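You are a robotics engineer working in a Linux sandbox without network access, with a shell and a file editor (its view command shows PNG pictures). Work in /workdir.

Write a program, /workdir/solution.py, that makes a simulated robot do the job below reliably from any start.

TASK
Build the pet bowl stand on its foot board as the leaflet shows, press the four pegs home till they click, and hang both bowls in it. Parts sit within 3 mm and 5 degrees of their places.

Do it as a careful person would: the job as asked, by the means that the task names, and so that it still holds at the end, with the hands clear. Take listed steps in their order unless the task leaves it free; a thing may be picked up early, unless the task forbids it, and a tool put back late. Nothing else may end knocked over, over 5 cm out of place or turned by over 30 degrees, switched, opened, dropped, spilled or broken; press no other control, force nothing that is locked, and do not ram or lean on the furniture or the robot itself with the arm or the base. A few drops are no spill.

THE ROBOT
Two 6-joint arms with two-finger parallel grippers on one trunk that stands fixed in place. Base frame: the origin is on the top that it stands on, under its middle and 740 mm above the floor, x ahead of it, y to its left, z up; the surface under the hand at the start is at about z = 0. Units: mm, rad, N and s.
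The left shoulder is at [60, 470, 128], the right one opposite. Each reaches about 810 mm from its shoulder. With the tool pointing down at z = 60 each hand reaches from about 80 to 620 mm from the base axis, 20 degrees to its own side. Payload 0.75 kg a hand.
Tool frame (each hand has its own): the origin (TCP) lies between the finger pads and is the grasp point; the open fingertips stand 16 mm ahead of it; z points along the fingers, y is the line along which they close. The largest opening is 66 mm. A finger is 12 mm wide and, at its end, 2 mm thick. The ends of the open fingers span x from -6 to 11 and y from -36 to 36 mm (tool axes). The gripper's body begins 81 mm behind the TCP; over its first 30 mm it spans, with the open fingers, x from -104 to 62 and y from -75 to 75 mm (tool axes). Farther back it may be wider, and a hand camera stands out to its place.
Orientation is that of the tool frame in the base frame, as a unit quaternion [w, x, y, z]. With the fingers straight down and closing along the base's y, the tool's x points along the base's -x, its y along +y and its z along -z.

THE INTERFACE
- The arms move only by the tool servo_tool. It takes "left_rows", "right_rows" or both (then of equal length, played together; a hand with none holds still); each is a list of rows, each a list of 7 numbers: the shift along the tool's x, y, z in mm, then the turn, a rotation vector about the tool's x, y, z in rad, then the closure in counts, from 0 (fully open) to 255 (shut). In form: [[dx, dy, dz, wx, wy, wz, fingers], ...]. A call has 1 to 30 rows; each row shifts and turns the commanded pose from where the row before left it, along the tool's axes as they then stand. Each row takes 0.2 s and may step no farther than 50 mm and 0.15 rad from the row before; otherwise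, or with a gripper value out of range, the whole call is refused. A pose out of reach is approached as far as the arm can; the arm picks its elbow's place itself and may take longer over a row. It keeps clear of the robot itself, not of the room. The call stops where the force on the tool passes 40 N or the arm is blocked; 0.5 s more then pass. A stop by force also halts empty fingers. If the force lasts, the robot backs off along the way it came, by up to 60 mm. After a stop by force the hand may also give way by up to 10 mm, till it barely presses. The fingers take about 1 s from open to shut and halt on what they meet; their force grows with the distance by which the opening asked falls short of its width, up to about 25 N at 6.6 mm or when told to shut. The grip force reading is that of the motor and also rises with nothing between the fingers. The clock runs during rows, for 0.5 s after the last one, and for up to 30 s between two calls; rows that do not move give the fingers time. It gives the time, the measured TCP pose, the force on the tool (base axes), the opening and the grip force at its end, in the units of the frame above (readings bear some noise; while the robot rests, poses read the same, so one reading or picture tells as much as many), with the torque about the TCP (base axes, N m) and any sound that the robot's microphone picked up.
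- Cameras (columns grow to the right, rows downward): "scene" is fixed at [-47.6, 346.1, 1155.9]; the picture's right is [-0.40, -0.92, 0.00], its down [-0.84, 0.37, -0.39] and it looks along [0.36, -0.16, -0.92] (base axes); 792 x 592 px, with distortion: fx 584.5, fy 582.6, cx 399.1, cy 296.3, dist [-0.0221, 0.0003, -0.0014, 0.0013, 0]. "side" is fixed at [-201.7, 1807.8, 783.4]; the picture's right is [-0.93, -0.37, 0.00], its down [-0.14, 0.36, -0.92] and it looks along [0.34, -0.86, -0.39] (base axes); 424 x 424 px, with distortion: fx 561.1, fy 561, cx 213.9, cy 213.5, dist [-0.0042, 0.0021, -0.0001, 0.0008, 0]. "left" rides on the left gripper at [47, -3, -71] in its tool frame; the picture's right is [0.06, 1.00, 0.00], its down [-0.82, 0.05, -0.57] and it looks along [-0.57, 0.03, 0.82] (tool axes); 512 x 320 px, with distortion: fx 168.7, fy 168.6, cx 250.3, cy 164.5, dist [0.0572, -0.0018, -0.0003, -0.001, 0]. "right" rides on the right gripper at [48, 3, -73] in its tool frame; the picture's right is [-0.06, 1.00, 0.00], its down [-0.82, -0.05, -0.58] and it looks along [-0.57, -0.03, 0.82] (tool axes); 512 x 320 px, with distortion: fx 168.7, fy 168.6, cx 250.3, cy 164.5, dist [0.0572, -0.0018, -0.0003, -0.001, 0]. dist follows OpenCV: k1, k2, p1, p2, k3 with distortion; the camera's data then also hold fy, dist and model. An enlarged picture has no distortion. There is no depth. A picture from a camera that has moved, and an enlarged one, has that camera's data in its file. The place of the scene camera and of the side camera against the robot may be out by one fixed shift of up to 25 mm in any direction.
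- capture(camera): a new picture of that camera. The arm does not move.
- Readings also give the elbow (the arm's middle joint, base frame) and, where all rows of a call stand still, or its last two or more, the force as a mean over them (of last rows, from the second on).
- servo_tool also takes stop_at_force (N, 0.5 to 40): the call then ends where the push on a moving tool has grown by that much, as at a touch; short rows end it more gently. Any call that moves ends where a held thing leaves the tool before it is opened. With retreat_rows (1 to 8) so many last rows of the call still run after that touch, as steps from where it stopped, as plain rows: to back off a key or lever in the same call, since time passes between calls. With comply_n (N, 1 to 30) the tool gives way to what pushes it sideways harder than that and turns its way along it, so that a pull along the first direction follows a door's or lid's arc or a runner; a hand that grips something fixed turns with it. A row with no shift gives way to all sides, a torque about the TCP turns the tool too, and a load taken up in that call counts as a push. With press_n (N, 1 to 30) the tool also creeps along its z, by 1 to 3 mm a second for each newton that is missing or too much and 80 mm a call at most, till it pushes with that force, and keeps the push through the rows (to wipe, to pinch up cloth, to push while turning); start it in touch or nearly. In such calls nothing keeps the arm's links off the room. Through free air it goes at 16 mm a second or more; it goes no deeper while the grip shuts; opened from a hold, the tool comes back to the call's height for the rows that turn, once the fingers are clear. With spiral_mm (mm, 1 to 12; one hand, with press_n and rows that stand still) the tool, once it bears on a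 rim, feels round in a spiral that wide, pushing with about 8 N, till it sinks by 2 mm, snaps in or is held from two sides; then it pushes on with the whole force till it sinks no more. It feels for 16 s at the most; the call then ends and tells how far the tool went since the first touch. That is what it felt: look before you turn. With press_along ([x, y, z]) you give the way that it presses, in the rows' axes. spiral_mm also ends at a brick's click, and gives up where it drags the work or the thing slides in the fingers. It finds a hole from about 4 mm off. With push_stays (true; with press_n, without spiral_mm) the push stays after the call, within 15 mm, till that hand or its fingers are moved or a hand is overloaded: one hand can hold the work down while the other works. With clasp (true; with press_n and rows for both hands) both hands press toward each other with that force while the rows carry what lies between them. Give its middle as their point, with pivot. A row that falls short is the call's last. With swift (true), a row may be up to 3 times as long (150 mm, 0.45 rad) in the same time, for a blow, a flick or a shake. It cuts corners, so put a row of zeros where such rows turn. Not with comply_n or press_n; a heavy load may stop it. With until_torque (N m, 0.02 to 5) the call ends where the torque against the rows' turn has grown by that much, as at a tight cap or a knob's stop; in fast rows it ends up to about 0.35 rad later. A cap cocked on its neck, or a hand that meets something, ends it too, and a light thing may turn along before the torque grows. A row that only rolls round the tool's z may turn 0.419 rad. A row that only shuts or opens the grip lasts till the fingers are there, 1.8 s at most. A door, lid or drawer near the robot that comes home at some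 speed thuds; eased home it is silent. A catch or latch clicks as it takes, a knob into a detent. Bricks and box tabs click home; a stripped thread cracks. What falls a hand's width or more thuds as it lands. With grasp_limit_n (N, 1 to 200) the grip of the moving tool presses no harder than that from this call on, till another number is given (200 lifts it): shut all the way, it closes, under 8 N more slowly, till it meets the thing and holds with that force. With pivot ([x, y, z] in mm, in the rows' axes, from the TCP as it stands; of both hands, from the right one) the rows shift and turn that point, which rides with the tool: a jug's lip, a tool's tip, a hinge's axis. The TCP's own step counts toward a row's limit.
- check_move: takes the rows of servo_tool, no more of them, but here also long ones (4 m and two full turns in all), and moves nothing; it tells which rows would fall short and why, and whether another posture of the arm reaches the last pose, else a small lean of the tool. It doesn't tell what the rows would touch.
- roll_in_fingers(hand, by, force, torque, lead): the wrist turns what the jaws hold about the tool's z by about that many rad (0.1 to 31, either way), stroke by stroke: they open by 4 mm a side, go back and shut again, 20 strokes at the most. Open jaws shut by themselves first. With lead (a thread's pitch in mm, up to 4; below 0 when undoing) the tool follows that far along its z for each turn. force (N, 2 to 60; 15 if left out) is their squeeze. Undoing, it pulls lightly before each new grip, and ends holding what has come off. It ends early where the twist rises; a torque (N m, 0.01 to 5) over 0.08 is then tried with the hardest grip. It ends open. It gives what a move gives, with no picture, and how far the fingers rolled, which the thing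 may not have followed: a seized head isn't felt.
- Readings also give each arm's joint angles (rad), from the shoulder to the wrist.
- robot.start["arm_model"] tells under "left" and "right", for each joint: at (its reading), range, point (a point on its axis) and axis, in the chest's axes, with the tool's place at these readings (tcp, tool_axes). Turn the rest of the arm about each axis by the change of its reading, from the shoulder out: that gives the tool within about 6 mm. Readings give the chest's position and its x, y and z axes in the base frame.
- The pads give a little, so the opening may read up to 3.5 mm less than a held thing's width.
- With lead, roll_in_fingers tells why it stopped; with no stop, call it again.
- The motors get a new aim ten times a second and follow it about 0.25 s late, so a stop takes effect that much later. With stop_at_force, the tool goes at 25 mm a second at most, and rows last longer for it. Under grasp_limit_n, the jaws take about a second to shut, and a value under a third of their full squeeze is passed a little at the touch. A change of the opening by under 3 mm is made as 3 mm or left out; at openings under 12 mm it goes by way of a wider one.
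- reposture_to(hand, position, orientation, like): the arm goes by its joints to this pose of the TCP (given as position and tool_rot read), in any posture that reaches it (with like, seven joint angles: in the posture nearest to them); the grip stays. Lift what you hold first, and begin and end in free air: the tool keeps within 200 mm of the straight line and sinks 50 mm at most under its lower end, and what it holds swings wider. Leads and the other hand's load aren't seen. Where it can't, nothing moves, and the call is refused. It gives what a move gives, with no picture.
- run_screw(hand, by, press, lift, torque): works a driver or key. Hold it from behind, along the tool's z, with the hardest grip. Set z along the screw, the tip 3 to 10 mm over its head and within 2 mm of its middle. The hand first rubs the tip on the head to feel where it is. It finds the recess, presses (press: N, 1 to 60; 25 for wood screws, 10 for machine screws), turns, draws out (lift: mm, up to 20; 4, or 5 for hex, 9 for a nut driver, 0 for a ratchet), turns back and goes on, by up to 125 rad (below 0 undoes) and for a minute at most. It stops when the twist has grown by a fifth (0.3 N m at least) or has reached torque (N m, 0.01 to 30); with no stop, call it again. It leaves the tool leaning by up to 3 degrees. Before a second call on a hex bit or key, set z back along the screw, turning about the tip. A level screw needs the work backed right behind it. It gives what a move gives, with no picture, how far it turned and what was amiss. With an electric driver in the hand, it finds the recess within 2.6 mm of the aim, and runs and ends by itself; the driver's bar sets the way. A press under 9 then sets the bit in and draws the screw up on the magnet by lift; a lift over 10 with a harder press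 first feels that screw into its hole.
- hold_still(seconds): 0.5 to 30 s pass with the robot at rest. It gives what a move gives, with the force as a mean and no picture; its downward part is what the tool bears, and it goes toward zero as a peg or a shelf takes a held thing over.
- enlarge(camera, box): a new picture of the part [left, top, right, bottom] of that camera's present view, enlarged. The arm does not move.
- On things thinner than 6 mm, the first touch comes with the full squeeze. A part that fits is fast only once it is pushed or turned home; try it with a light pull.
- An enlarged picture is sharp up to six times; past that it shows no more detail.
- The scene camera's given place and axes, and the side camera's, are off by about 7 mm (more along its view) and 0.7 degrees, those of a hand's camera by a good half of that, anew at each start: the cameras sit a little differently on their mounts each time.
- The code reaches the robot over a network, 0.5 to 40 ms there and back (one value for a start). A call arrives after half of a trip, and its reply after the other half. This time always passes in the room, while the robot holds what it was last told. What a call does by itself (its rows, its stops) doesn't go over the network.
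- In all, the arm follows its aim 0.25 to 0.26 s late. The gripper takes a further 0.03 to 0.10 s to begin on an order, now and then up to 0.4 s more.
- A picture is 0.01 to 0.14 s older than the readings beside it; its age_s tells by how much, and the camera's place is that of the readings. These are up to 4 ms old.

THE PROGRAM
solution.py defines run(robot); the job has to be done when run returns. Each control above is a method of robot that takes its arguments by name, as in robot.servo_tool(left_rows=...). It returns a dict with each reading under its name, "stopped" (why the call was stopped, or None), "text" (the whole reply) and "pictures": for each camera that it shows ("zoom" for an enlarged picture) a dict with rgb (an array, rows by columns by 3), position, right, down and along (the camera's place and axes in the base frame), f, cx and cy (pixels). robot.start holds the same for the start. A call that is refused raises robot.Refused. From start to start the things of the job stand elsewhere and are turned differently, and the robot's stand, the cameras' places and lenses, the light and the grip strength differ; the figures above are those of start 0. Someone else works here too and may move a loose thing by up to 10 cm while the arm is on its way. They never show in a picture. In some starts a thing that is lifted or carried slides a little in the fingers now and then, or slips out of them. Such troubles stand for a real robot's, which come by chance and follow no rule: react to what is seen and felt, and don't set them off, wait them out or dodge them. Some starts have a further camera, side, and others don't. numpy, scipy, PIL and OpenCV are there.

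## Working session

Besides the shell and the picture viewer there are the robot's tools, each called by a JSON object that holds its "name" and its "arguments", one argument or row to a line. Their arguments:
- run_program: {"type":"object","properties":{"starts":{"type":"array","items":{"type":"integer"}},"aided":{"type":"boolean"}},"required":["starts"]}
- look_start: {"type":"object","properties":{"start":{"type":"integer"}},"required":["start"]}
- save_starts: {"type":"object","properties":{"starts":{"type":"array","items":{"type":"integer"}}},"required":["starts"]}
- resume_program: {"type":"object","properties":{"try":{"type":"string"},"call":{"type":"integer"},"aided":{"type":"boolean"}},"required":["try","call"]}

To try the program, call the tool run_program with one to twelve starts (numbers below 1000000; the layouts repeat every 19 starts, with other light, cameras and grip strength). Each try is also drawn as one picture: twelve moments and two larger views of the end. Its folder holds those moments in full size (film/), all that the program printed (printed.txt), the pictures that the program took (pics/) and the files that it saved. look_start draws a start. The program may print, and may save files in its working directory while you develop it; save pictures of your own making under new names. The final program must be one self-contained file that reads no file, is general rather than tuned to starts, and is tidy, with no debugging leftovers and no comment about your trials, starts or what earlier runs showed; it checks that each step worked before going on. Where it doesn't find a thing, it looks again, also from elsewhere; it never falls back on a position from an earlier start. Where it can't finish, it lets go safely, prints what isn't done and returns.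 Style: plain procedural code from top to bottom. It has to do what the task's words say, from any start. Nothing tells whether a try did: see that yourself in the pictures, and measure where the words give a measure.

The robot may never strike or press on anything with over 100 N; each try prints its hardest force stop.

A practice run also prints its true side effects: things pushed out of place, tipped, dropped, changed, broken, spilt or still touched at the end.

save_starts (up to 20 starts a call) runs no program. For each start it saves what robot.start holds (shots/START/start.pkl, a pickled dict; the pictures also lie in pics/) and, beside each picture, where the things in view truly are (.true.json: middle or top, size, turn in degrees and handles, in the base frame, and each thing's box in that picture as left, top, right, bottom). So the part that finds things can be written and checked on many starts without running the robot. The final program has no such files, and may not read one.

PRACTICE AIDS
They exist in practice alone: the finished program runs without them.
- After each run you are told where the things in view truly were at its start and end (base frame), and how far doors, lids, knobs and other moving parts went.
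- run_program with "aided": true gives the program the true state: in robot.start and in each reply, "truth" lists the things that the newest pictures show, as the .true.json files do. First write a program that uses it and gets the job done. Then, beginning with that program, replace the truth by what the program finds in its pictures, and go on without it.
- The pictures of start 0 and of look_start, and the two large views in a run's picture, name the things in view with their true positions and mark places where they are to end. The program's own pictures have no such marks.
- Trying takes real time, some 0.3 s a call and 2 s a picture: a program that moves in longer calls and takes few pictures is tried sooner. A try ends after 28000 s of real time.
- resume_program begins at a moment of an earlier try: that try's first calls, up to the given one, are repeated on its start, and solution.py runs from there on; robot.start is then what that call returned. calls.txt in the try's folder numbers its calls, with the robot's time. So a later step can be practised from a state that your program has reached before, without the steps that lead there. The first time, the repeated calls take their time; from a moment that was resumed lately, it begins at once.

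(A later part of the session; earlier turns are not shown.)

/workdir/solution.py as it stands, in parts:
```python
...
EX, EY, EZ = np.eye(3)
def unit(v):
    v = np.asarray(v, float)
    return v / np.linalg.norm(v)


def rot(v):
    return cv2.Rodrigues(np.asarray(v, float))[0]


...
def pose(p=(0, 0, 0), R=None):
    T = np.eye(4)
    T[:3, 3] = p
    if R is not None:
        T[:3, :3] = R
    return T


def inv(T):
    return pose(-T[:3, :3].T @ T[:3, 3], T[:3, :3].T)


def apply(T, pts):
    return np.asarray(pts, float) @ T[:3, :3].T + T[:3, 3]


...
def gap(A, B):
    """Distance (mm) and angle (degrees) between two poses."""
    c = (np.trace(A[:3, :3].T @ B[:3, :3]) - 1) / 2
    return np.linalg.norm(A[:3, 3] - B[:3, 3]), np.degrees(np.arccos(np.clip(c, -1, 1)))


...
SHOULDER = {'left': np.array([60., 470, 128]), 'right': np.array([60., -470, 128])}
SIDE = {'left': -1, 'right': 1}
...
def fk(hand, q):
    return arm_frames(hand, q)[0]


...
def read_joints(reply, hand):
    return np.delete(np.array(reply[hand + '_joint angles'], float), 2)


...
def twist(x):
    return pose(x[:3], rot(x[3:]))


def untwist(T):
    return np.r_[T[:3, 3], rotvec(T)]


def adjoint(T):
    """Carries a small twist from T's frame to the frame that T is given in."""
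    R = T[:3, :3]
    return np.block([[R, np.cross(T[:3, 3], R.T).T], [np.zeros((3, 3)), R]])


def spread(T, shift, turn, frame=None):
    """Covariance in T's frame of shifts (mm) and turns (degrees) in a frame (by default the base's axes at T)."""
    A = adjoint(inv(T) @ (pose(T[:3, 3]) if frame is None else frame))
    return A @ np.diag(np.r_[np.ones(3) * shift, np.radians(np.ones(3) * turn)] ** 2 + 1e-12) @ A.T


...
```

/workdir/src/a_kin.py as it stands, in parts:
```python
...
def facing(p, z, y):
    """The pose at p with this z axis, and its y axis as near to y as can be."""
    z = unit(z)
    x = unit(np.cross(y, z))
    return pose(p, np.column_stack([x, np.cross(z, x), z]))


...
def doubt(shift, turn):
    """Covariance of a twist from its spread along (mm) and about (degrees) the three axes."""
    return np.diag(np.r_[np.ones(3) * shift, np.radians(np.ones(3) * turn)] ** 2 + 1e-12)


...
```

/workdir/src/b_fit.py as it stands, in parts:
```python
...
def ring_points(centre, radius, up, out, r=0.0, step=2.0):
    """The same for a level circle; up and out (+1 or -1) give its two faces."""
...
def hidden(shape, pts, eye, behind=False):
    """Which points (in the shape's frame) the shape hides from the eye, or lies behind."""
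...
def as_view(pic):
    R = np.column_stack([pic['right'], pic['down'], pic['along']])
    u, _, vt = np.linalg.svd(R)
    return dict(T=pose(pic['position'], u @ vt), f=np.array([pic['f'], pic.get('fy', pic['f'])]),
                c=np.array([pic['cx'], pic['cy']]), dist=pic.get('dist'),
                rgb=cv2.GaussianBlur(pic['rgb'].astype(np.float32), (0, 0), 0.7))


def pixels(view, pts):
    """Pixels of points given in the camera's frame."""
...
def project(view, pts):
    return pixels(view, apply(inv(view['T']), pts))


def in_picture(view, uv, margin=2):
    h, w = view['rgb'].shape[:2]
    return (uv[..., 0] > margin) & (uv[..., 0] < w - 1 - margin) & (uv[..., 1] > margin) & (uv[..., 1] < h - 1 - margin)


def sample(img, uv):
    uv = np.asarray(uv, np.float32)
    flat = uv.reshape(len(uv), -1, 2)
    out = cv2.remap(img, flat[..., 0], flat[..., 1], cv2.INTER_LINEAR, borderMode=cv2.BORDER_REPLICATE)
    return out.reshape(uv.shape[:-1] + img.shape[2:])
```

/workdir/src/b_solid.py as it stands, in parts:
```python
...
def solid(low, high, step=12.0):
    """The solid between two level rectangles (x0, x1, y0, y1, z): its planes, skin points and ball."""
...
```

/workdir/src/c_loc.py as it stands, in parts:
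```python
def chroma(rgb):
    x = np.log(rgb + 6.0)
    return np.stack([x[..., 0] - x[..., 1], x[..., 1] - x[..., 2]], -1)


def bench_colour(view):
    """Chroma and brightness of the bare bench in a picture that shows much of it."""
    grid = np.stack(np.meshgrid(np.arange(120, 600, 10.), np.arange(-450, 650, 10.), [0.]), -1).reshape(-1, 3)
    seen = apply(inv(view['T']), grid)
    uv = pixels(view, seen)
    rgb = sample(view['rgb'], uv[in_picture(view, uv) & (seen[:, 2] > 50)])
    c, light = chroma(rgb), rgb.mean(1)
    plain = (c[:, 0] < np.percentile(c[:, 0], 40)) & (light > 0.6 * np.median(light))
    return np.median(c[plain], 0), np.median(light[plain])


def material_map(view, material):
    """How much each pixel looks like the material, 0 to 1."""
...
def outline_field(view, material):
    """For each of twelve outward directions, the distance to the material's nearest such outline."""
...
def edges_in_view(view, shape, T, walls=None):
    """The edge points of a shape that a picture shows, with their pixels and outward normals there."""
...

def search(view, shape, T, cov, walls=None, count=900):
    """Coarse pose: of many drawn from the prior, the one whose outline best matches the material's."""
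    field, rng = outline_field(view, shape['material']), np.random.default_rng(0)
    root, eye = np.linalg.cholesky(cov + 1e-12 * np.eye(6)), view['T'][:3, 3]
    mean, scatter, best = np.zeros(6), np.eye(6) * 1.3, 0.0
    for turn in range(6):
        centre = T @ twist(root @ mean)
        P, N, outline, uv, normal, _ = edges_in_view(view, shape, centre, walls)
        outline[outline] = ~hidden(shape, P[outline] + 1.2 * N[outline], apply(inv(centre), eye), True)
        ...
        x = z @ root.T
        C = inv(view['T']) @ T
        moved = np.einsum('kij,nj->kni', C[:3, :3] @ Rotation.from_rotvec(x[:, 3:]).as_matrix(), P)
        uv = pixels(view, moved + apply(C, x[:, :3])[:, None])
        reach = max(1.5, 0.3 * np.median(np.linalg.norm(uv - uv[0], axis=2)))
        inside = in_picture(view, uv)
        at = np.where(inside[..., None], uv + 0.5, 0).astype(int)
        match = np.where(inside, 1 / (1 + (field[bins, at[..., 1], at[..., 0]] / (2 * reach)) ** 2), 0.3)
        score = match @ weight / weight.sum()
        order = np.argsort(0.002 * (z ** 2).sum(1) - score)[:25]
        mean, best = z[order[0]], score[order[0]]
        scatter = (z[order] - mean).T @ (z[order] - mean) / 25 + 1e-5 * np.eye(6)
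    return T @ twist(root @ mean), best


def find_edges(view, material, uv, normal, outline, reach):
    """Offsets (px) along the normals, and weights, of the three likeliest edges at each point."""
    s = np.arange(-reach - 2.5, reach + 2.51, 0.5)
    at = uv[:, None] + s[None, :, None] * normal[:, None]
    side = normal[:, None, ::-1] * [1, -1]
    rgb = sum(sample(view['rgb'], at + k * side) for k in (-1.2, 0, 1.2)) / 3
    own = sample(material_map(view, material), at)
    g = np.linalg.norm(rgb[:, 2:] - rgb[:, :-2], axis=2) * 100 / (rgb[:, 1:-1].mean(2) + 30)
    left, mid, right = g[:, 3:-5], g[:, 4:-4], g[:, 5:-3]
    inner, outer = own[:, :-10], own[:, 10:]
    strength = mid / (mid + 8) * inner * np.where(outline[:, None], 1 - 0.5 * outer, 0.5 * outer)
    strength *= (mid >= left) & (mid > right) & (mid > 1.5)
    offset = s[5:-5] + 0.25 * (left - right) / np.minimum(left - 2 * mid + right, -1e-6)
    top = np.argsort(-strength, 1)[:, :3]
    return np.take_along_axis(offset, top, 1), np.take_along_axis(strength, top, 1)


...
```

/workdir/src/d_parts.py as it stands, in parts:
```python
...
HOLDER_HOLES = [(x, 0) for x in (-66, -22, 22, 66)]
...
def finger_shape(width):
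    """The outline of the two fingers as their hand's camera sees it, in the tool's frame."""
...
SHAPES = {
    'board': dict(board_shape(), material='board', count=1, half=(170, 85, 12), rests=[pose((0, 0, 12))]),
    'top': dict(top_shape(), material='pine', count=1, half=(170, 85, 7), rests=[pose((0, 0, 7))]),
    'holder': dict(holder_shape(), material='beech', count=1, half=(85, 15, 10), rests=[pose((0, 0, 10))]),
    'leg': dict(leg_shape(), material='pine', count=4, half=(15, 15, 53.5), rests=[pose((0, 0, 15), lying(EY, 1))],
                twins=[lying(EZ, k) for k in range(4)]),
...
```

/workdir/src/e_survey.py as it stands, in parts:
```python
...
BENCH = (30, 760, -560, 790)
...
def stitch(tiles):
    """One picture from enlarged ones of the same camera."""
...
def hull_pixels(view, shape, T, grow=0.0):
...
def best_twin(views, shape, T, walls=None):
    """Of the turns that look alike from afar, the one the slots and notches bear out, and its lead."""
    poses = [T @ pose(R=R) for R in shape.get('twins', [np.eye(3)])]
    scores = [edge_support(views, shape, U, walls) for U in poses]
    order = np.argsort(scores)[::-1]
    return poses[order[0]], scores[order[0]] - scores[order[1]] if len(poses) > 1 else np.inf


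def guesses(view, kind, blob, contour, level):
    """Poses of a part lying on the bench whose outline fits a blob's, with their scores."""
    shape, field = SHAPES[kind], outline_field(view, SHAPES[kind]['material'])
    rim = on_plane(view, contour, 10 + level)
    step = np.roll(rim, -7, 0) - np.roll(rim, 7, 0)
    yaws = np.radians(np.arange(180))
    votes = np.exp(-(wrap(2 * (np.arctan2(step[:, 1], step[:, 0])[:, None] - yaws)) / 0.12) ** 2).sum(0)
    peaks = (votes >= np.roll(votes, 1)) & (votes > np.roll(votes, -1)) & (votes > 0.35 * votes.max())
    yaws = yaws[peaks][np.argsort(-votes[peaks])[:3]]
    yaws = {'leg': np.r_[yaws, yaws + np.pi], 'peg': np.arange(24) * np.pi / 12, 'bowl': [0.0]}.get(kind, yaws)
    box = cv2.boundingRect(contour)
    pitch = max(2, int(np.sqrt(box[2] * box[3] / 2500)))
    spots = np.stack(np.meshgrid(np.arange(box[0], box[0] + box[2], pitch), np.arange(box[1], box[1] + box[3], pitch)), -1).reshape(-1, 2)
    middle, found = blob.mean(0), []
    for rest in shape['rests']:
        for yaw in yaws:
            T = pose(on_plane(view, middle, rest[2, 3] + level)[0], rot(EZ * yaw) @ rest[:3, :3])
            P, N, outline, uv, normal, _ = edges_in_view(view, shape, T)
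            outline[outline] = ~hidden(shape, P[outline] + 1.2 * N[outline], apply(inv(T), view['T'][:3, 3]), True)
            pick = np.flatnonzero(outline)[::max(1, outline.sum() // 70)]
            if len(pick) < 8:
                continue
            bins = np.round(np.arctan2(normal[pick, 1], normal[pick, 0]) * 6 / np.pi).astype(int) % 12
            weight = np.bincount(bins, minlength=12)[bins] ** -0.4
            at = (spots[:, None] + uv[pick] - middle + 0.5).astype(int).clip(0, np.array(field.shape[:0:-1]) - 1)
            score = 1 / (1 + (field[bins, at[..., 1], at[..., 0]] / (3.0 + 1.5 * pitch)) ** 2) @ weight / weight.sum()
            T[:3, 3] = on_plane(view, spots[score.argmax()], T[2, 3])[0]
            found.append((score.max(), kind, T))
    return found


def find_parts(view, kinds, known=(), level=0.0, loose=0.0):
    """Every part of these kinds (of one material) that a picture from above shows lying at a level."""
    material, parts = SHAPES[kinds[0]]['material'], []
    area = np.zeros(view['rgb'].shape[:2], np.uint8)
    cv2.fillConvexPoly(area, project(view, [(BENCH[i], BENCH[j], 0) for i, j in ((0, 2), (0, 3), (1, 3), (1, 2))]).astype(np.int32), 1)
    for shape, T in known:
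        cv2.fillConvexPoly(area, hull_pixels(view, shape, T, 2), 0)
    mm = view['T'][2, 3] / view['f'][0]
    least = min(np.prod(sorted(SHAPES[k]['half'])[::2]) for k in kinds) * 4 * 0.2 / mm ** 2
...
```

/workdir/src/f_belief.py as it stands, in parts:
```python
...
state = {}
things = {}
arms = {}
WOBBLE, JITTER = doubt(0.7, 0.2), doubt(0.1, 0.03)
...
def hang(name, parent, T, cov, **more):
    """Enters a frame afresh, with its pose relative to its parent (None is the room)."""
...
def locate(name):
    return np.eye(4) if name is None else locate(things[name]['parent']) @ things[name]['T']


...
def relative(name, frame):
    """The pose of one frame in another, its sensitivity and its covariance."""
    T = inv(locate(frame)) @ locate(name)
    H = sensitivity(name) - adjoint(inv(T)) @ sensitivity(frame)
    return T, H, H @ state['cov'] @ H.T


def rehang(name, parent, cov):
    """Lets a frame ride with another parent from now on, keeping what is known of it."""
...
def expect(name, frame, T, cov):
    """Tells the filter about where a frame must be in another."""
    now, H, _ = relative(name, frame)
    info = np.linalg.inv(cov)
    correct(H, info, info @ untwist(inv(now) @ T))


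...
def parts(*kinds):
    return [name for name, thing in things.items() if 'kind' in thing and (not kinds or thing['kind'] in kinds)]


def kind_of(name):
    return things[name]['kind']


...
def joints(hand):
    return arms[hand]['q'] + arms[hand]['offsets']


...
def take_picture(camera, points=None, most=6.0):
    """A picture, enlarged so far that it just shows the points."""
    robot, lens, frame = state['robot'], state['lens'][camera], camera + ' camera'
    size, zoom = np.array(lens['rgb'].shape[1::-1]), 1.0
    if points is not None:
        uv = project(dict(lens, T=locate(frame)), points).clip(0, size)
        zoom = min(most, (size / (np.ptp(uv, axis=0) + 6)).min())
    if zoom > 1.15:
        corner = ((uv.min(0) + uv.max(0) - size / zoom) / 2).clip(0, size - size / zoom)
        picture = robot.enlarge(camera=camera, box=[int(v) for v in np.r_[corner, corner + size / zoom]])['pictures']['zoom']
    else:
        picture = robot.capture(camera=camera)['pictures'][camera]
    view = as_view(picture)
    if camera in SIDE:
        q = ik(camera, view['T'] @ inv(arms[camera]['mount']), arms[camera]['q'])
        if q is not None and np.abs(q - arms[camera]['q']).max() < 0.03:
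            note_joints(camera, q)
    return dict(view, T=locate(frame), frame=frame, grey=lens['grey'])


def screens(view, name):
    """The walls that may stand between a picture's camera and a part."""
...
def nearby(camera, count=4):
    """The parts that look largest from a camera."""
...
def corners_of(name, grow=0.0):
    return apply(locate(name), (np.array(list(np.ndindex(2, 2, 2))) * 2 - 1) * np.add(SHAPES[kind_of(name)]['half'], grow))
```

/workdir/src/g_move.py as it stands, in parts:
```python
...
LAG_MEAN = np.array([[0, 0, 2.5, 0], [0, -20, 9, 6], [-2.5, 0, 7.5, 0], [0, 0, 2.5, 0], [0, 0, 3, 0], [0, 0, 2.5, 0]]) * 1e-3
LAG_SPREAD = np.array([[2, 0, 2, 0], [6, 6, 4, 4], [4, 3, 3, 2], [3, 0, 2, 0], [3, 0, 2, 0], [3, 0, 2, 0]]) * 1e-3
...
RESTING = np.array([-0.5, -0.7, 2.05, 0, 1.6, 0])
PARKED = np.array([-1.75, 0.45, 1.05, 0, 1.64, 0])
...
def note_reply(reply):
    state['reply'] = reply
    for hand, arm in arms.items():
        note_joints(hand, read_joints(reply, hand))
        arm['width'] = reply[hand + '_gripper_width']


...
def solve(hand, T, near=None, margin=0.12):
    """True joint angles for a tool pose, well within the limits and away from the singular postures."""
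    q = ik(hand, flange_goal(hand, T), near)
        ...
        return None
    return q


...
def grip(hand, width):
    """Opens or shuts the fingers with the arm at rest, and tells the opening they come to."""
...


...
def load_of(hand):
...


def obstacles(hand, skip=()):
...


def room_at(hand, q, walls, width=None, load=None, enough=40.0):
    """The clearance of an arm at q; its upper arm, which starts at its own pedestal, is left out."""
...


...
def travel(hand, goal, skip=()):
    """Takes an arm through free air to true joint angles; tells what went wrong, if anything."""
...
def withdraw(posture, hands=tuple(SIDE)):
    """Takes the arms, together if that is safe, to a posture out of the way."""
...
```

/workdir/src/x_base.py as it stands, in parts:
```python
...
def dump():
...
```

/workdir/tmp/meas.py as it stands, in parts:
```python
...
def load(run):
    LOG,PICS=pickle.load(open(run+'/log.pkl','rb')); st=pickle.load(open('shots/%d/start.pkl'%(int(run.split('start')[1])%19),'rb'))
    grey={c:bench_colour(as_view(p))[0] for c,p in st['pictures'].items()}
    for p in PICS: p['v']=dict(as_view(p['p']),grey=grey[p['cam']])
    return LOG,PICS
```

```bash
cd /workdir && python3 - <<'E'
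s=open('src/e_survey.py').read()
a=s.index("def find_parts")
s=s[:a]+'''def find_parts(view, kinds, area, level=0.0, loose=0.0):
    """Every part of these kinds (of one material) that a picture from above shows lying at a level, best first."""
    material, found = SHAPES[kinds[0]]['material'], []
    mm = view['T'][2, 3] / view['f'][0]
    least = (1200 if material == 'steel' else 0.8 * min(np.prod(sorted(SHAPES[k]['half'])[::2]) for k in kinds)) / mm ** 2
    mask = cv2.morphologyEx((material_map(view, material) > 0.5).astype(np.uint8) * area, cv2.MORPH_OPEN, np.ones((3, 3), np.uint8))
    for _ in range(40):
        contour = max(cv2.findContours(mask, cv2.RETR_EXTERNAL, cv2.CHAIN_APPROX_NONE)[0], key=cv2.contourArea, default=None)
        if contour is None or cv2.contourArea(contour) < least:
            break
        extent = max(cv2.minAreaRect(contour)[1]) * mm
        tried = [g for k in kinds if 0.7 < extent / max(SHAPES[k]['half']) < 9 for g in guesses(view, k, contour, level)]
        best = None
        for _, kind, rest, T in sorted((g for g in tried if g[0] > 0.35), key=lambda g: -g[0])[:3]:
            shape = SHAPES[kind]
            cov = spread(T, (3, 3, 1), (0.3, 0.3, 6 if kind == 'peg' else 2)) + loose * spread(T, 25, 1, view['T'])
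            U, _, share = refine([view], shape, search(view, shape, T, cov, count=200)[0], T, cov)
            score = outline_match(view, shape, U) + share
            if score > 1.2 and (best is None or score > best['score']):
                best = dict(kind=kind, T=U, rest=pose(EZ * level) @ rest, score=score)
            if score > 1.7:
                break
        before = mask.sum()
        if best is not None:
            cv2.fillConvexPoly(mask, hull_pixels(view, SHAPES[best['kind']], best['T'], 2), 0)
        if before - mask.sum() > 0.5 * least:
            found.append(best)
        else:
            cv2.drawContours(mask, [contour], -1, 0, -1)
    return sorted(found, key=lambda p: -p['score'])


def find_leaflet(view, area):
    """The leaflet as an obstacle: it rises from the longest straight front edge of white paper on the bench."""
    xs, ys = np.arange(380, 740, 2.0), np.arange(-450, 750, 4.0)
    uv = project(view, np.stack(np.broadcast_arrays(xs[None], ys[:, None], 0.0), -1))
    rgb, free = sample(view['rgb'], uv), (sample(area, uv) > 0) & in_picture(view, uv)
    light, tint = rgb.min(2), np.abs(chroma(rgb) - view['grey']).max(2)
    step = np.minimum(light[:, 6:-1], light[:, 7:]) / (np.maximum(light[:, :-7], light[:, 2:-5]) + 5)
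    edge = (step > 1.3) & (tint[:, 6:-1] < 0.15) & free[:, 6:-1] & free[:, 2:-5] & (light[:, 6:-1] > 1.15 * np.median(light[free]))
    row, column = np.nonzero(edge & ~np.roll(edge, 1, 1))
    pts, best = np.c_[xs[column] + 11, ys[row]], None
    for slope, x in itertools.product(np.arange(-0.3, 0.3, 0.01), np.arange(380, 760, 3)):
        on = pts[np.abs(pts[:, 0] - x - slope * pts[:, 1]) < 3.5]
        if len(on) > 50:
            counts = np.searchsorted(on[:, 1], on[:, 1] + 440) - np.arange(len(on))
            on = on[counts.argmax():][:counts.max()]
            score = min(len(on), 90) - 0.15 * on[:, 0].mean()
            if len(on) > 50 and (best is None or score > best[0]):
                best = score, on
    if best is None:
        return []
    slope, x = np.polyfit(best[1][:, 1], best[1][:, 0], 1)
    y = (best[1][0, 1] + best[1][-1, 1]) / 2
    return [(solid((-3, 200, -220, 220, 0), (45, 200, -220, 220, 310), 2000), pose((x + slope * y, y, 0), rot(-EZ * np.arctan(slope))))]
'''
s=s.replace("def guesses(view, kind, blob, contour, level):","def guesses(view, kind, contour, level):").replace("middle, found = blob.mean(0), []","middle, found = contour[:, 0].mean(0), []").replace("found.append((score.max(), kind, T))","found.append((score.max(), kind, rest, T))")
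a=s.index("            P, N, outline, uv, normal, _ = edges_in_view(view, shape, T)\n"); b=s.index("            at = (spots")
s=s[:a]+"            _, uv, bins, weight = outline_points(view, shape, T)\n            if len(uv) < 8:\n                continue\n"+s[b:]
s=s.replace("uv[pick] - middle","uv - middle").replace("@ weight / weight.sum()","@ weight")
open('src/e_survey.py','w').write(s)
s=open('src/c_loc.py').read()
a=s.index("def search("); b=s.index("def find_edges")
s=s[:a]+'''def outline_points(view, shape, T, walls=None):
    """Some points of a shape's outline: in its frame, their pixels, their outward directions (of twelve) and weights."""
    P, N, outline, uv, normal, _ = edges_in_view(view, shape, T, walls)
    outline[outline] = ~hidden(shape, P[outline] + 1.2 * N[outline], apply(inv(T), view['T'][:3, 3]), True)
    pick = np.flatnonzero(outline)[np.linspace(0, outline.sum() - 1, min(outline.sum(), 80)).astype(int)]
    bins = np.round(np.arctan2(normal[pick, 1], normal[pick, 0]) * 6 / np.pi).astype(int) % 12
    weight = np.bincount(bins, minlength=12)[bins] ** -0.45
    return P[pick], uv[pick], bins, weight / max(weight.sum(), 1e-9)


def outline_match(view, shape, T):
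    """How well a shape's outline lies on its material's, 0 to 1."""
    _, uv, bins, weight = outline_points(view, shape, T)
    u, v = (uv + 0.5).astype(int).T
    return 1 / (1 + (outline_field(view, shape['material'])[bins, v, u] / 4.0) ** 2) @ weight


def search(view, shape, T, cov, walls=None, count=900):
    """Coarse pose: of many drawn from the prior, the one whose outline best matches the material's."""
    field, rng = outline_field(view, shape['material']), np.random.default_rng(0)
    root, C = np.linalg.cholesky(cov + 1e-12 * np.eye(6)), inv(view['T']) @ T
    mean, scatter, best = np.zeros(6), np.eye(6) * 1.3, 0.0
    for turn in range(6 if count > 400 else 4):
        P, _, bins, weight = outline_points(view, shape, T @ twist(root @ mean), walls)
        if len(P) < 8:
            break
        z = mean + rng.standard_normal((count * (2 if turn == 0 else 1), 6)) @ np.linalg.cholesky(scatter).T
        z[0] = mean
        x = z @ root.T
        moved = P @ (C[:3, :3] @ Rotation.from_rotvec(x[:, 3:]).as_matrix()).transpose(0, 2, 1)
        uv = pixels(view, moved + apply(C, x[:, :3])[:, None])
        reach = max(1.5, 0.3 * np.median(np.linalg.norm(uv - uv[0], axis=2)))
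        inside = in_picture(view, uv)
        at = np.where(inside[..., None], uv + 0.5, 0).astype(int)
        score = np.where(inside, 1 / (1 + (field[bins, at[..., 1], at[..., 0]] / (2 * reach)) ** 2), 0.3) @ weight
        order = np.argsort(0.002 * (z ** 2).sum(1) - score)[:25]
        mean, best = z[order[0]], score[order[0]]
        scatter = (z[order] - mean).T @ (z[order] - mean) / 25 + 1e-5 * np.eye(6)
    return T @ twist(root @ mean), best


'''+s[b:]
open('src/c_loc.py','w').write(s)
E
cat > src/h_map.py <<'E'


# ---------------------------------------------------------------- the survey, and getting to know the arms

WOOD = ['top', 'leg', 'long rail', 'end rail', 'cross rail']
AT_REST = (1e3, 1e3, 0.15), (0.1, 0.1, 1e3)


def begin(robot):
    """Sets up the filter from the first readings."""
    for table in (state, things, arms):
        table.clear()
    lenses = {camera: as_view(robot.start['pictures'][camera]) for camera in ('scene', 'left', 'right')}
    state.update(robot=robot, reply=robot.start, cov=np.zeros((0, 0)), lens=lenses, fixtures=[])
    for lens in lenses.values():
        lens['grey'] = bench_colour(lens)
    hang('scene camera', None, lenses['scene']['T'], doubt((14, 14, 18), 0.8))
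    for hand in SIDE:
        q = read_joints(robot.start, hand)
        T, mount = fk(hand, q), inv(fk(hand, q)) @ lenses[hand]['T']
        arms[hand] = dict(q=q, offsets=np.zeros(6), mount=mount, width=robot.start[hand + '_gripper_width'], closure=0, aim=T, adrift=True,
                          lag=LAG_MEAN.copy(), **{'lag cov': np.array([np.diag(s ** 2) for s in LAG_SPREAD])})
        hang(hand + ' base', None, np.eye(4), spread(np.eye(4), (6, 6, 3), (0.15, 0.15, 0.4), pose(SHOULDER[hand])))
        hang(hand + ' arm', hand + ' base', T, np.diag(np.radians([0.01, 0.4, 0.5, 2.2, 2.2, 2.2]) ** 2))
        hang(hand, hand + ' arm', np.eye(4), WOBBLE)
        hang(hand + ' camera', hand, mount, doubt(2.8, 0.5))
        hang(hand + ' fingers', hand, np.eye(4), doubt(0.01, 0.01))
    note_reply(robot.start)


def bench_picture():
    """The whole bench from the scene camera, put together from enlarged pictures."""
    lens = dict(state['lens']['scene'], T=locate('scene camera'))
    uv = project(lens, np.array(list(itertools.product(range(BENCH[0], BENCH[1], 20), range(BENCH[2], BENCH[3], 20), [0.0]))))
    uv, size = uv[in_picture(lens, uv)], np.array(lens['rgb'].shape[1::-1]) / 2.4
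    lo, hi = uv.min(0), np.maximum(uv.max(0), uv.min(0) + size)
    starts = [np.linspace(a, b - s, int(np.ceil((b - a) / (s - 12)))) for a, b, s in zip(lo, hi, size)]
    boxes = [np.r_[c, c + size] for c in map(np.array, itertools.product(*starts)) if ((uv > c) & (uv < c + size)).all(1).any()]
    tiles = [as_view(state['robot'].enlarge(camera='scene', box=[int(v) for v in b])['pictures']['zoom']) for b in boxes]
    return dict(stitch(tiles), T=lens['T'], frame='scene camera', grey=lens['grey'])


def unexplained(view, skip=()):
    """The pixels of the bench that no known part covers."""
    area = np.zeros(view['rgb'].shape[:2], np.uint8)
    cv2.fillConvexPoly(area, project(view, [(BENCH[i], BENCH[j], 0) for i, j in ((0, 2), (0, 3), (1, 3), (1, 2))]).astype(np.int32), 1)
    for name in parts():
        if not things[name]['lost'] and kind_of(name) not in skip:
            cv2.fillConvexPoly(area, hull_pixels(view, SHAPES[kind_of(name)], locate(name), 2), 0)
    return area


def missing(kind):
    """The names of a kind's parts whose place is not known."""
    names = [f'{kind} {i + 1}' if SHAPES[kind]['count'] > 1 else kind for i in range(SHAPES[kind]['count'])]
    return [name for name in names if name not in things or things[name]['lost']]


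def enter(view, kind, T, rest):
    """Enters a part found at T, where it must lie as rest does but for a level shift and turn."""
    name, ray = missing(kind)[0], T[:3, 3] - view['T'][:3, 3]
    cov = spread(T, (1, 1, 30), 1e-3, facing(T[:3, 3], ray, EY)) + spread(T, 1e-3, (2, 2, 1))
    hang(name, view['frame'], inv(view['T']) @ T, cov, kind=kind, lost=False, built=False)
    rehang(name, None, 0)
    turn = (T @ inv(rest))[:3, :3]
    level = pose(T[:3, 3] * [1, 1, 0], rot(EZ * np.arctan2(turn[1, 0] - turn[0, 1], turn[0, 0] + turn[1, 1]))) @ rest
    expect(name, None, level, spread(level, *AT_REST) + (kind == 'peg') * doubt(0.3, 2))
    observe(view, name)
    return name


def settle_twin(view, name):
    """Turns a part's frame so that its slots or its notch agree with a picture; tells by what lead."""
    view['T'], T = locate(view['frame']), locate(name)
    U, lead = best_twin([view], SHAPES[kind_of(name)], T, screens(view, name))
    turn_frame(name, inv(T) @ U)
    return lead


def turn_frame(name, turn):
    at, A = things[name]['at'], adjoint(inv(turn))
    things[name]['T'] = things[name]['T'] @ turn
    state['cov'][at] = A @ state['cov'][at]
    state['cov'][:, at] = state['cov'][:, at] @ A.T


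def find_standing_pegs(view):
    """Pegs in their holder show as dark heads over its holes."""
    T, ring = locate('holder'), np.array(ring_points(EZ * 20, 6.5, 1, 1))[:, :3]
    bare = np.median(sample(view['rgb'], project(view, apply(T, [(x, 0, 10) for x in (-80, -44, 0, 44, 80)]))), 0)
    for x, y in HOLDER_HOLES:
        U = pose(apply(T, (x, y, 0)) * [1, 1, 0] + EZ * 25)
        head = np.median(sample(view['rgb'], project(view, apply(U, ring))), 0)
        known = any(gap(locate(name), U)[0] < 10 for name in parts('peg') if not things[name]['lost'])
        if head[1] < 0.65 * bare[1] and missing('peg') and not known:
            enter(view, 'peg', U, pose(EZ * 25))


def gather(view, kinds, level=0.0):
    """Enters the missing parts of these kinds that a picture from above shows lying at a level."""
    kinds = [kind for kind in kinds if missing(kind)]
    if kinds:
        view['T'] = locate(view['frame'])
        loose = min(1.0, np.trace(relative(view['frame'], None)[2][3:5, 3:5]) / np.radians(1) ** 2)
        for hit in find_parts(view, kinds, unexplained(view, ['board', 'top'] if level else []), level, loose):
            if missing(hit['kind']):
                name = enter(view, hit['kind'], locate(view['frame']) @ hit['seen'], hit['rest'])
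                if 'twins' in SHAPES[hit['kind']]:
                    close = take_picture('scene', corners_of(name, 5))
                    observe(close, name)
                    settle_twin(close, name)


def survey():
    """With the arms out of the way, checks the loose parts and looks for those that are missing."""
    withdraw(PARKED)
    view = bench_picture()
    for name in parts():
        if not things[name]['lost'] and things[name]['parent'] is None and observe(view, name) is False:
            things[name]['lost'] = True
    for kinds in (['board'], WOOD, ['bowl'], ['holder']):
        gather(view, kinds)
    if not missing('holder'):
        find_standing_pegs(view)
    gather(view, ['peg'])
    state['fixtures'] = state['fixtures'] or find_leaflet(view, unexplained(view))


def viewpoint(hand, target, distance, avoid=()):
    """A posture from which a hand's camera sees a point clear of the fingers, unlike the postures to avoid."""
    rng, walls, best = np.random.default_rng(len(avoid)), obstacles(hand), None
    mount = things[hand + ' camera']['T'][:3, 3]
    for _ in range(300):
        toward = unit(target - SHOULDER[hand])
        T = facing((0, 0, 0), toward * rng.uniform(0, 1.2) - EZ + rng.normal(0, 0.45, 3), rng.normal(size=3))
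        T[:3, 3] = target - T[:3, :3] @ (mount + unit([-0.15, 0, 1]) * distance * rng.uniform(0.9, 1.4))
        q = solve(hand, T, margin=0.2)
        if q is None or abs(q[3]) > 1.6 or T[2, 3] < 130 or T[2, 2] > -0.5:
            continue
        unlike = min([np.linalg.norm((q - other)[3:]) for other in avoid], default=0)
        cost = np.abs(q - joints(hand)).max() + np.linalg.norm(T[:3, 3] - target) / 200 - 2 * min(unlike, 1.3)
        if (best is None or cost < best[0]) and room_at(hand, q, walls, 66, load_of(hand)) > 30:
            best = cost, q
    return None if best is None else best[1]


def calibrate(hand):
    """Learns how a hand's camera sits, from its fingers, and how the arm misreads, from known parts; tells if that worked."""
    postures, good = [], 0
    own = sorted(parts(*WOOD), key=lambda name: np.linalg.norm(locate(name)[:3, 3] - SHOULDER[hand] - [250, 150 * SIDE[hand], 0]))
    for name in ['board', 'board'] + own[:1] + ['board'] * 3:
        q = viewpoint(hand, locate(name)[:3, 3], 260, postures)
        if q is None or travel(hand, q):
            continue
        postures.append(q)
        for width in (25, 66) if np.trace(relative(hand + ' camera', hand)[2][:3, :3]) > 0.5 else ():
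            shape = finger_shape(grip(hand, width))
            observe(take_picture(hand), hand + ' fingers', shape, 0.7)
        view = take_picture(hand)
        if observe(view, name, least=0.7):
            good += 1
            for other in nearby(hand + '', 5):
                if other != name:
                    observe(view, other, least=0.7)
        if good == 3:
            break
    withdraw(RESTING, [hand])
    return good >= 2
E
sed -i "s/best = dict(kind=kind, T=U, rest/best = dict(kind=kind, T=U, seen=inv(view['T']) @ U, rest/" src/e_survey.py
sed -i "s/nearby(hand + '', 5)/nearby(hand, 5)/" src/h_map.py
python3 - <<'E'
s=open('/workdir/src/c_loc.py').read()
s=s.replace('"""Chroma and brightness of the bare','"""The chroma of the bare').replace("return np.median(c[plain], 0), np.median(light[plain])","return np.median(c[plain], 0)")
open('/workdir/src/c_loc.py','w').write(s)
s=open('/workdir/tmp/meas.py').read()
s=s.replace("bench_colour(as_view(p))[0]","bench_colour(as_view(p))")
open('/workdir/tmp/meas.py','w').write(s)
E
cat > src/x_dev.py <<'E'


# ================================================================ DEV ONLY
import pickle, time, os, sys, traceback, copy
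np.set_printoptions(suppress=True, linewidth=200, precision=1)
DEV = dict(calls=[], n=0, out=None, t0=time.process_time(), w0=time.time())
def log(*a):
    if DEV['out'] is None: DEV['out'] = open('dbg.txt', 'w')
    print('%3d %5.0f' % (DEV['n'], state['reply']['t'] if state else 0), *a, file=DEV['out'], flush=True)
def tw(T):
    x = untwist(T); return np.r_[x[:3], np.degrees(x[3:])]
def sd(C):
    x = np.sqrt(np.abs(np.diag(C))); return np.r_[x[:3], np.degrees(x[3:])]
class Rec:
    def __init__(s, robot): s.r = robot; s.start = robot.start; s.Refused = robot.Refused
    def __getattr__(s, k):
        def f(**kw):
            r = getattr(s.r, k)(**kw); DEV['n'] += 1
            DEV['calls'].append((k, kw, {a: b if a != 'pictures' else {c: {x: y for x, y in p.items() if x != 'rgb'} for c, p in b.items()} for a, b in r.items()}))
            if 'text' in r and not r.get('pictures'):
                head = [l for l in r['text'].split('\n') if not l.startswith(('t:', 'left', 'right', 'chest', 'stops so', 'truth'))]
                if head: log('REPLY', k, head)
            if r.get('truth'): DEV['truth'] = r['truth']
            return r
        return f
def overlay(view, shape, T, colour, walls=None):
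    k = 2 if view['rgb'].shape[1] <= 512 else 1
    if 'dbg' not in view:
        view['dbg'] = cv2.resize(view['rgb'].clip(0, 255).astype(np.uint8), None, fx=k, fy=k); view['n'] = DEV['n']
    for u in edges_in_view(view, shape, T, walls)[3]:
        x, y = np.round((u + .5) * k - .5).astype(int); view['dbg'][y:y + 1, x:x + 1] = colour
    os.makedirs('dbg', exist_ok=True); cv2.imwrite('dbg/%03d.jpg' % view['n'], view['dbg'][..., ::-1], [cv2.IMWRITE_JPEG_QUALITY, 92, cv2.IMWRITE_JPEG_SAMPLING_FACTOR, cv2.IMWRITE_JPEG_SAMPLING_FACTOR_444])
_observe, _refine = observe, refine
def refine(views, shape, T, prior, cov, walls=None, *a):
    r = _refine(views, shape, T, prior, cov, walls, *a); DEV['fit'] = (r, walls, shape); return r
def observe(view, name, *a, **k):
    DEV['fit'] = None; X, _, C = relative(name, view['frame']); T = locate(name); V = locate(view['frame'])
    ok = _observe(view, name, *a, **k)
    if DEV['fit']:
        (U, post, share), walls, shape = DEV['fit']; v = dict(view, T=V)
        if not ok: overlay(v, shape, T, (255, 0, 255), walls)
        overlay(v, shape, U, (0, 0, 255) if ok else (255, 0, 0), walls); view['dbg'], view['n'] = v['dbg'], v['n']
        log('   obs', view['frame'][:5], name, ok, '%.2f' % share, tw(inv(T) @ U), 'prior', sd(C))
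    return ok
def checkpoint(tag):
    pickle.dump(({k: v for k, v in state.items() if k != 'robot'}, things, arms, DEV['n']), open('ck_%d.pkl' % DEV['n'], 'wb')); log('CHECKPOINT', tag)
def restore(robot, path):
    s, t, a, DEV['n'] = pickle.load(open(path, 'rb'))
    for d, e in ((state, s), (things, t), (arms, a)): d.clear(); d.update(e)
    state['robot'] = robot
    if 'left_position' in robot.start: note_reply(robot.start)
def report():
    for n in parts(): log('  part', n, locate(n)[:3, 3], locate(n)[2, :3], things[n]['parent'], 'LOST' if things[n]['lost'] else '')
    for h in SIDE: log('  arm', h, np.degrees(arms[h]['offsets']), 'base', tw(inv(pose(SHOULDER[h])) @ things[h + ' base']['T'] @ pose(SHOULDER[h])), 'mount', tw(inv(arms[h]['mount']) @ things[h + ' camera']['T']), 'lag', (arms[h]['lag'] * 1e3).round().astype(int).tolist())
def traced(name):
    f = globals()[name]
    def g(*a, **k):
        t = time.process_time(); r = f(*a, **k)
        short = lambda x: x if isinstance(x, (str, bool, int, type(None))) else round(float(x), 1) if isinstance(x, (float, np.floating)) else bool(x) if isinstance(x, np.bool_) else '.'
        log(name, *[short(x) for x in a], '->', short(r), 'cpu %.1f' % (time.process_time() - t) if time.process_time() - t > .5 else ''); return r
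    globals()[name] = g
def run(robot):
    robot = Rec(robot)
    try:
        main(robot)
    except Exception:
        log(traceback.format_exc()); print(traceback.format_exc()[-600:])
    finally:
        pickle.dump(DEV['calls'], open('calls.pkl', 'wb'))
        if state: report(); checkpoint('end')
        print('cpu %.0f wall %.0f' % (time.process_time() - DEV['t0'], time.time() - DEV['w0']))
E
cat > build.sh <<'E'
#!/bin/sh
# ./build.sh            final program
# ./build.sh tmp/e.py   dev program with main(robot) in that file
cd /workdir
if [ -n "$1" ]; then cat src/[a-w]_*.py src/x_dev.py "$1" > solution.py; else cat src/[a-w]_*.py > solution.py; fi
python3 -m py_compile solution.py && rm -rf __pycache__
E
chmod +x build.sh; mv src/b_fit.py src/c_fit.py; mv src/c_loc.py src/d_loc.py; mv src/d_parts.py src/e_parts.py; mv src/e_survey.py src/e_survey_tmp; mv src/e_survey_tmp src/f_find.py; mv src/h_map.py src/i_map.py; mv src/g_move.py src/h_move.py; mv src/f_belief.py src/g_belief.py; mv src/x_base.py tmp/x_base.py
sed -i "s/^exec(''.join.*/import glob; exec(''.join(open(f).read() for f in sorted(glob.glob('src\/[a-w]_*.py'))))/" tmp/meas.py
cat > tmp/e.py <<'E'
for n in ('survey','calibrate','travel','gather','settle_twin','withdraw'): traced(n)
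def main(robot):
    begin(robot); survey(); log('leaflet',[T[:3,3] for _,T in state['fixtures']])
    print([n for k in SHAPES for n in missing(k)])
    for h in SIDE: print(calibrate(h))
E
./build.sh tmp/e.py; ls src
```

```text
a_kin.py
b_solid.py
c_fit.py
d_loc.py
e_parts.py
f_find.py
g_belief.py
h_move.py
i_map.py
tools.py
x_dev.py
```

{"name": "run_program", "arguments": {
  "starts": [9,0],
  "aided": true
}}

```text
start 9: the program ran to its end; ended at 57 s after 38 calls; force stops 0; side effects: none; picture: runs/012_start9/film.png
truly, at the start (base frame, mm): foot board middle [169.0, 216.0, 12.0], turned 15.0 degrees; stand leg middle [177.0, -307.0, 15.0], turned -151.0 degrees; stand leg middle [263.0, -301.0, 15.0], turned -170.0 degrees; stand leg middle [312.0, -254.0, 15.0], turned -170.0 degrees; stand leg middle [369.0, -286.0, 15.0], turned -178.0 degrees; long rail middle [407.0, 188.0, 14.0], turned -89.0 degrees; end rail middle [402.0, 565.0, 14.0], turned -175.0 degrees; long rail middle [448.0, 189.0, 14.0], turned -89.0 degrees; end rail middle [382.0, 646.0, 14.0], turned 146.0 degrees; narrow cross rail middle [515.0, -256.0, 10.0], turned 162.0 degrees; two-hole stand top middle [350.0, 448.0, 7.0], turned -1.0 degrees; steel pet bowl middle [171.0, -85.0, 20.0], turned -111.0 degrees; steel pet bowl middle [410.0, -116.0, 20.0], turned -89.0 degrees; dark peg middle [500.0, 253.0, 25.0], turned -93.0 degrees; dark peg middle [498.0, 209.0, 25.0], turned -93.0 degrees; dark peg middle [380.0, -7.0, 7.0], turned 144.0 degrees
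truly, at the end (base frame, mm): foot board middle [169.0, 216.0, 12.0], turned 15.0 degrees; stand leg middle [177.0, -307.0, 15.0], turned -151.0 degrees; stand leg middle [263.0, -301.0, 15.0], turned -170.0 degrees; stand leg middle [312.0, -254.0, 15.0], turned -170.0 degrees; stand leg middle [369.0, -286.0, 15.0], turned -178.0 degrees; long rail middle [407.0, 188.0, 14.0], turned -89.0 degrees; end rail middle [402.0, 565.0, 14.0], turned -175.0 degrees; long rail middle [448.0, 189.0, 14.0], turned -89.0 degrees; end rail middle [382.0, 646.0, 14.0], turned 146.0 degrees; narrow cross rail middle [515.0, -256.0, 10.0], turned 162.0 degrees; two-hole stand top middle [350.0, 448.0, 7.0], turned -1.0 degrees; steel pet bowl middle [171.0, -85.0, 20.0], turned -111.0 degrees; steel pet bowl middle [410.0, -116.0, 20.0], turned -89.0 degrees; dark peg middle [500.0, 253.0, 25.0], turned -93.0 degrees; dark peg middle [498.0, 209.0, 25.0], turned -93.0 degrees; dark peg middle [380.0, -7.0, 7.0], turned 144.0 degrees
['long rail 2']
True
True
cpu 8 wall 45

start 0: the program ran to its end; ended at 73 s after 49 calls; force stops 0; side effects: none; picture: runs/012_start0/film.png
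truly, at the start (base frame, mm): foot board middle [242.0, 259.0, 12.0], turned 8.0 degrees; stand leg middle [148.0, -167.0, 15.0], turned -148.0 degrees; stand leg middle [264.0, -237.0, 15.0], turned 175.0 degrees; stand leg middle [366.0, -225.0, 15.0], turned 175.0 degrees; stand leg middle [451.0, -144.0, 15.0], turned -173.0 degrees; long rail middle [468.0, 215.0, 14.0], turned -88.0 degrees; end rail middle [192.0, 694.0, 14.0], turned -135.0 degrees; long rail middle [505.0, 205.0, 14.0], turned -90.0 degrees; end rail middle [616.0, 666.0, 14.0], turned -11.0 degrees; narrow cross rail middle [574.0, -297.0, 10.0], turned -122.0 degrees; two-hole stand top middle [334.0, 531.0, 7.0], turned 4.0 degrees; steel pet bowl middle [285.0, -64.0, 20.0], turned 17.0 degrees; steel pet bowl middle [557.0, -112.0, 20.0], turned -99.0 degrees; dark peg middle [626.0, 483.0, 7.0], turned 62.0 degrees; dark peg middle [351.0, 69.0, 7.0], turned 24.0 degrees; dark peg middle [489.0, 5.0, 7.0], turned -50.0 degrees
truly, at the end (base frame, mm): foot board middle [242.0, 259.0, 12.0], turned 8.0 degrees; stand leg middle [148.0, -167.0, 15.0], turned -148.0 degrees; stand leg middle [264.0, -237.0, 15.0], turned 175.0 degrees; stand leg middle [366.0, -225.0, 15.0], turned 175.0 degrees; stand leg middle [451.0, -144.0, 15.0], turned -173.0 degrees; long rail middle [468.0, 215.0, 14.0], turned -88.0 degrees; end rail middle [192.0, 694.0, 14.0], turned -135.0 degrees; long rail middle [505.0, 205.0, 14.0], turned -90.0 degrees; end rail middle [616.0, 666.0, 14.0], turned -11.0 degrees; narrow cross rail middle [574.0, -297.0, 10.0], turned -122.0 degrees; two-hole stand top middle [334.0, 531.0, 7.0], turned 4.0 degrees; steel pet bowl middle [285.0, -64.0, 20.0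], turned 17.0 degrees; steel pet bowl middle [557.0, -112.0, 20.0], turned -99.0 degrees; dark peg middle [626.0, 483.0, 7.0], turned 62.0 degrees; dark peg middle [351.0, 69.0, 7.0], turned 24.0 degrees; dark peg middle [489.0, 5.0, 7.0], turned -50.0 degrees
[]
True
False
cpu 8 wall 54
```

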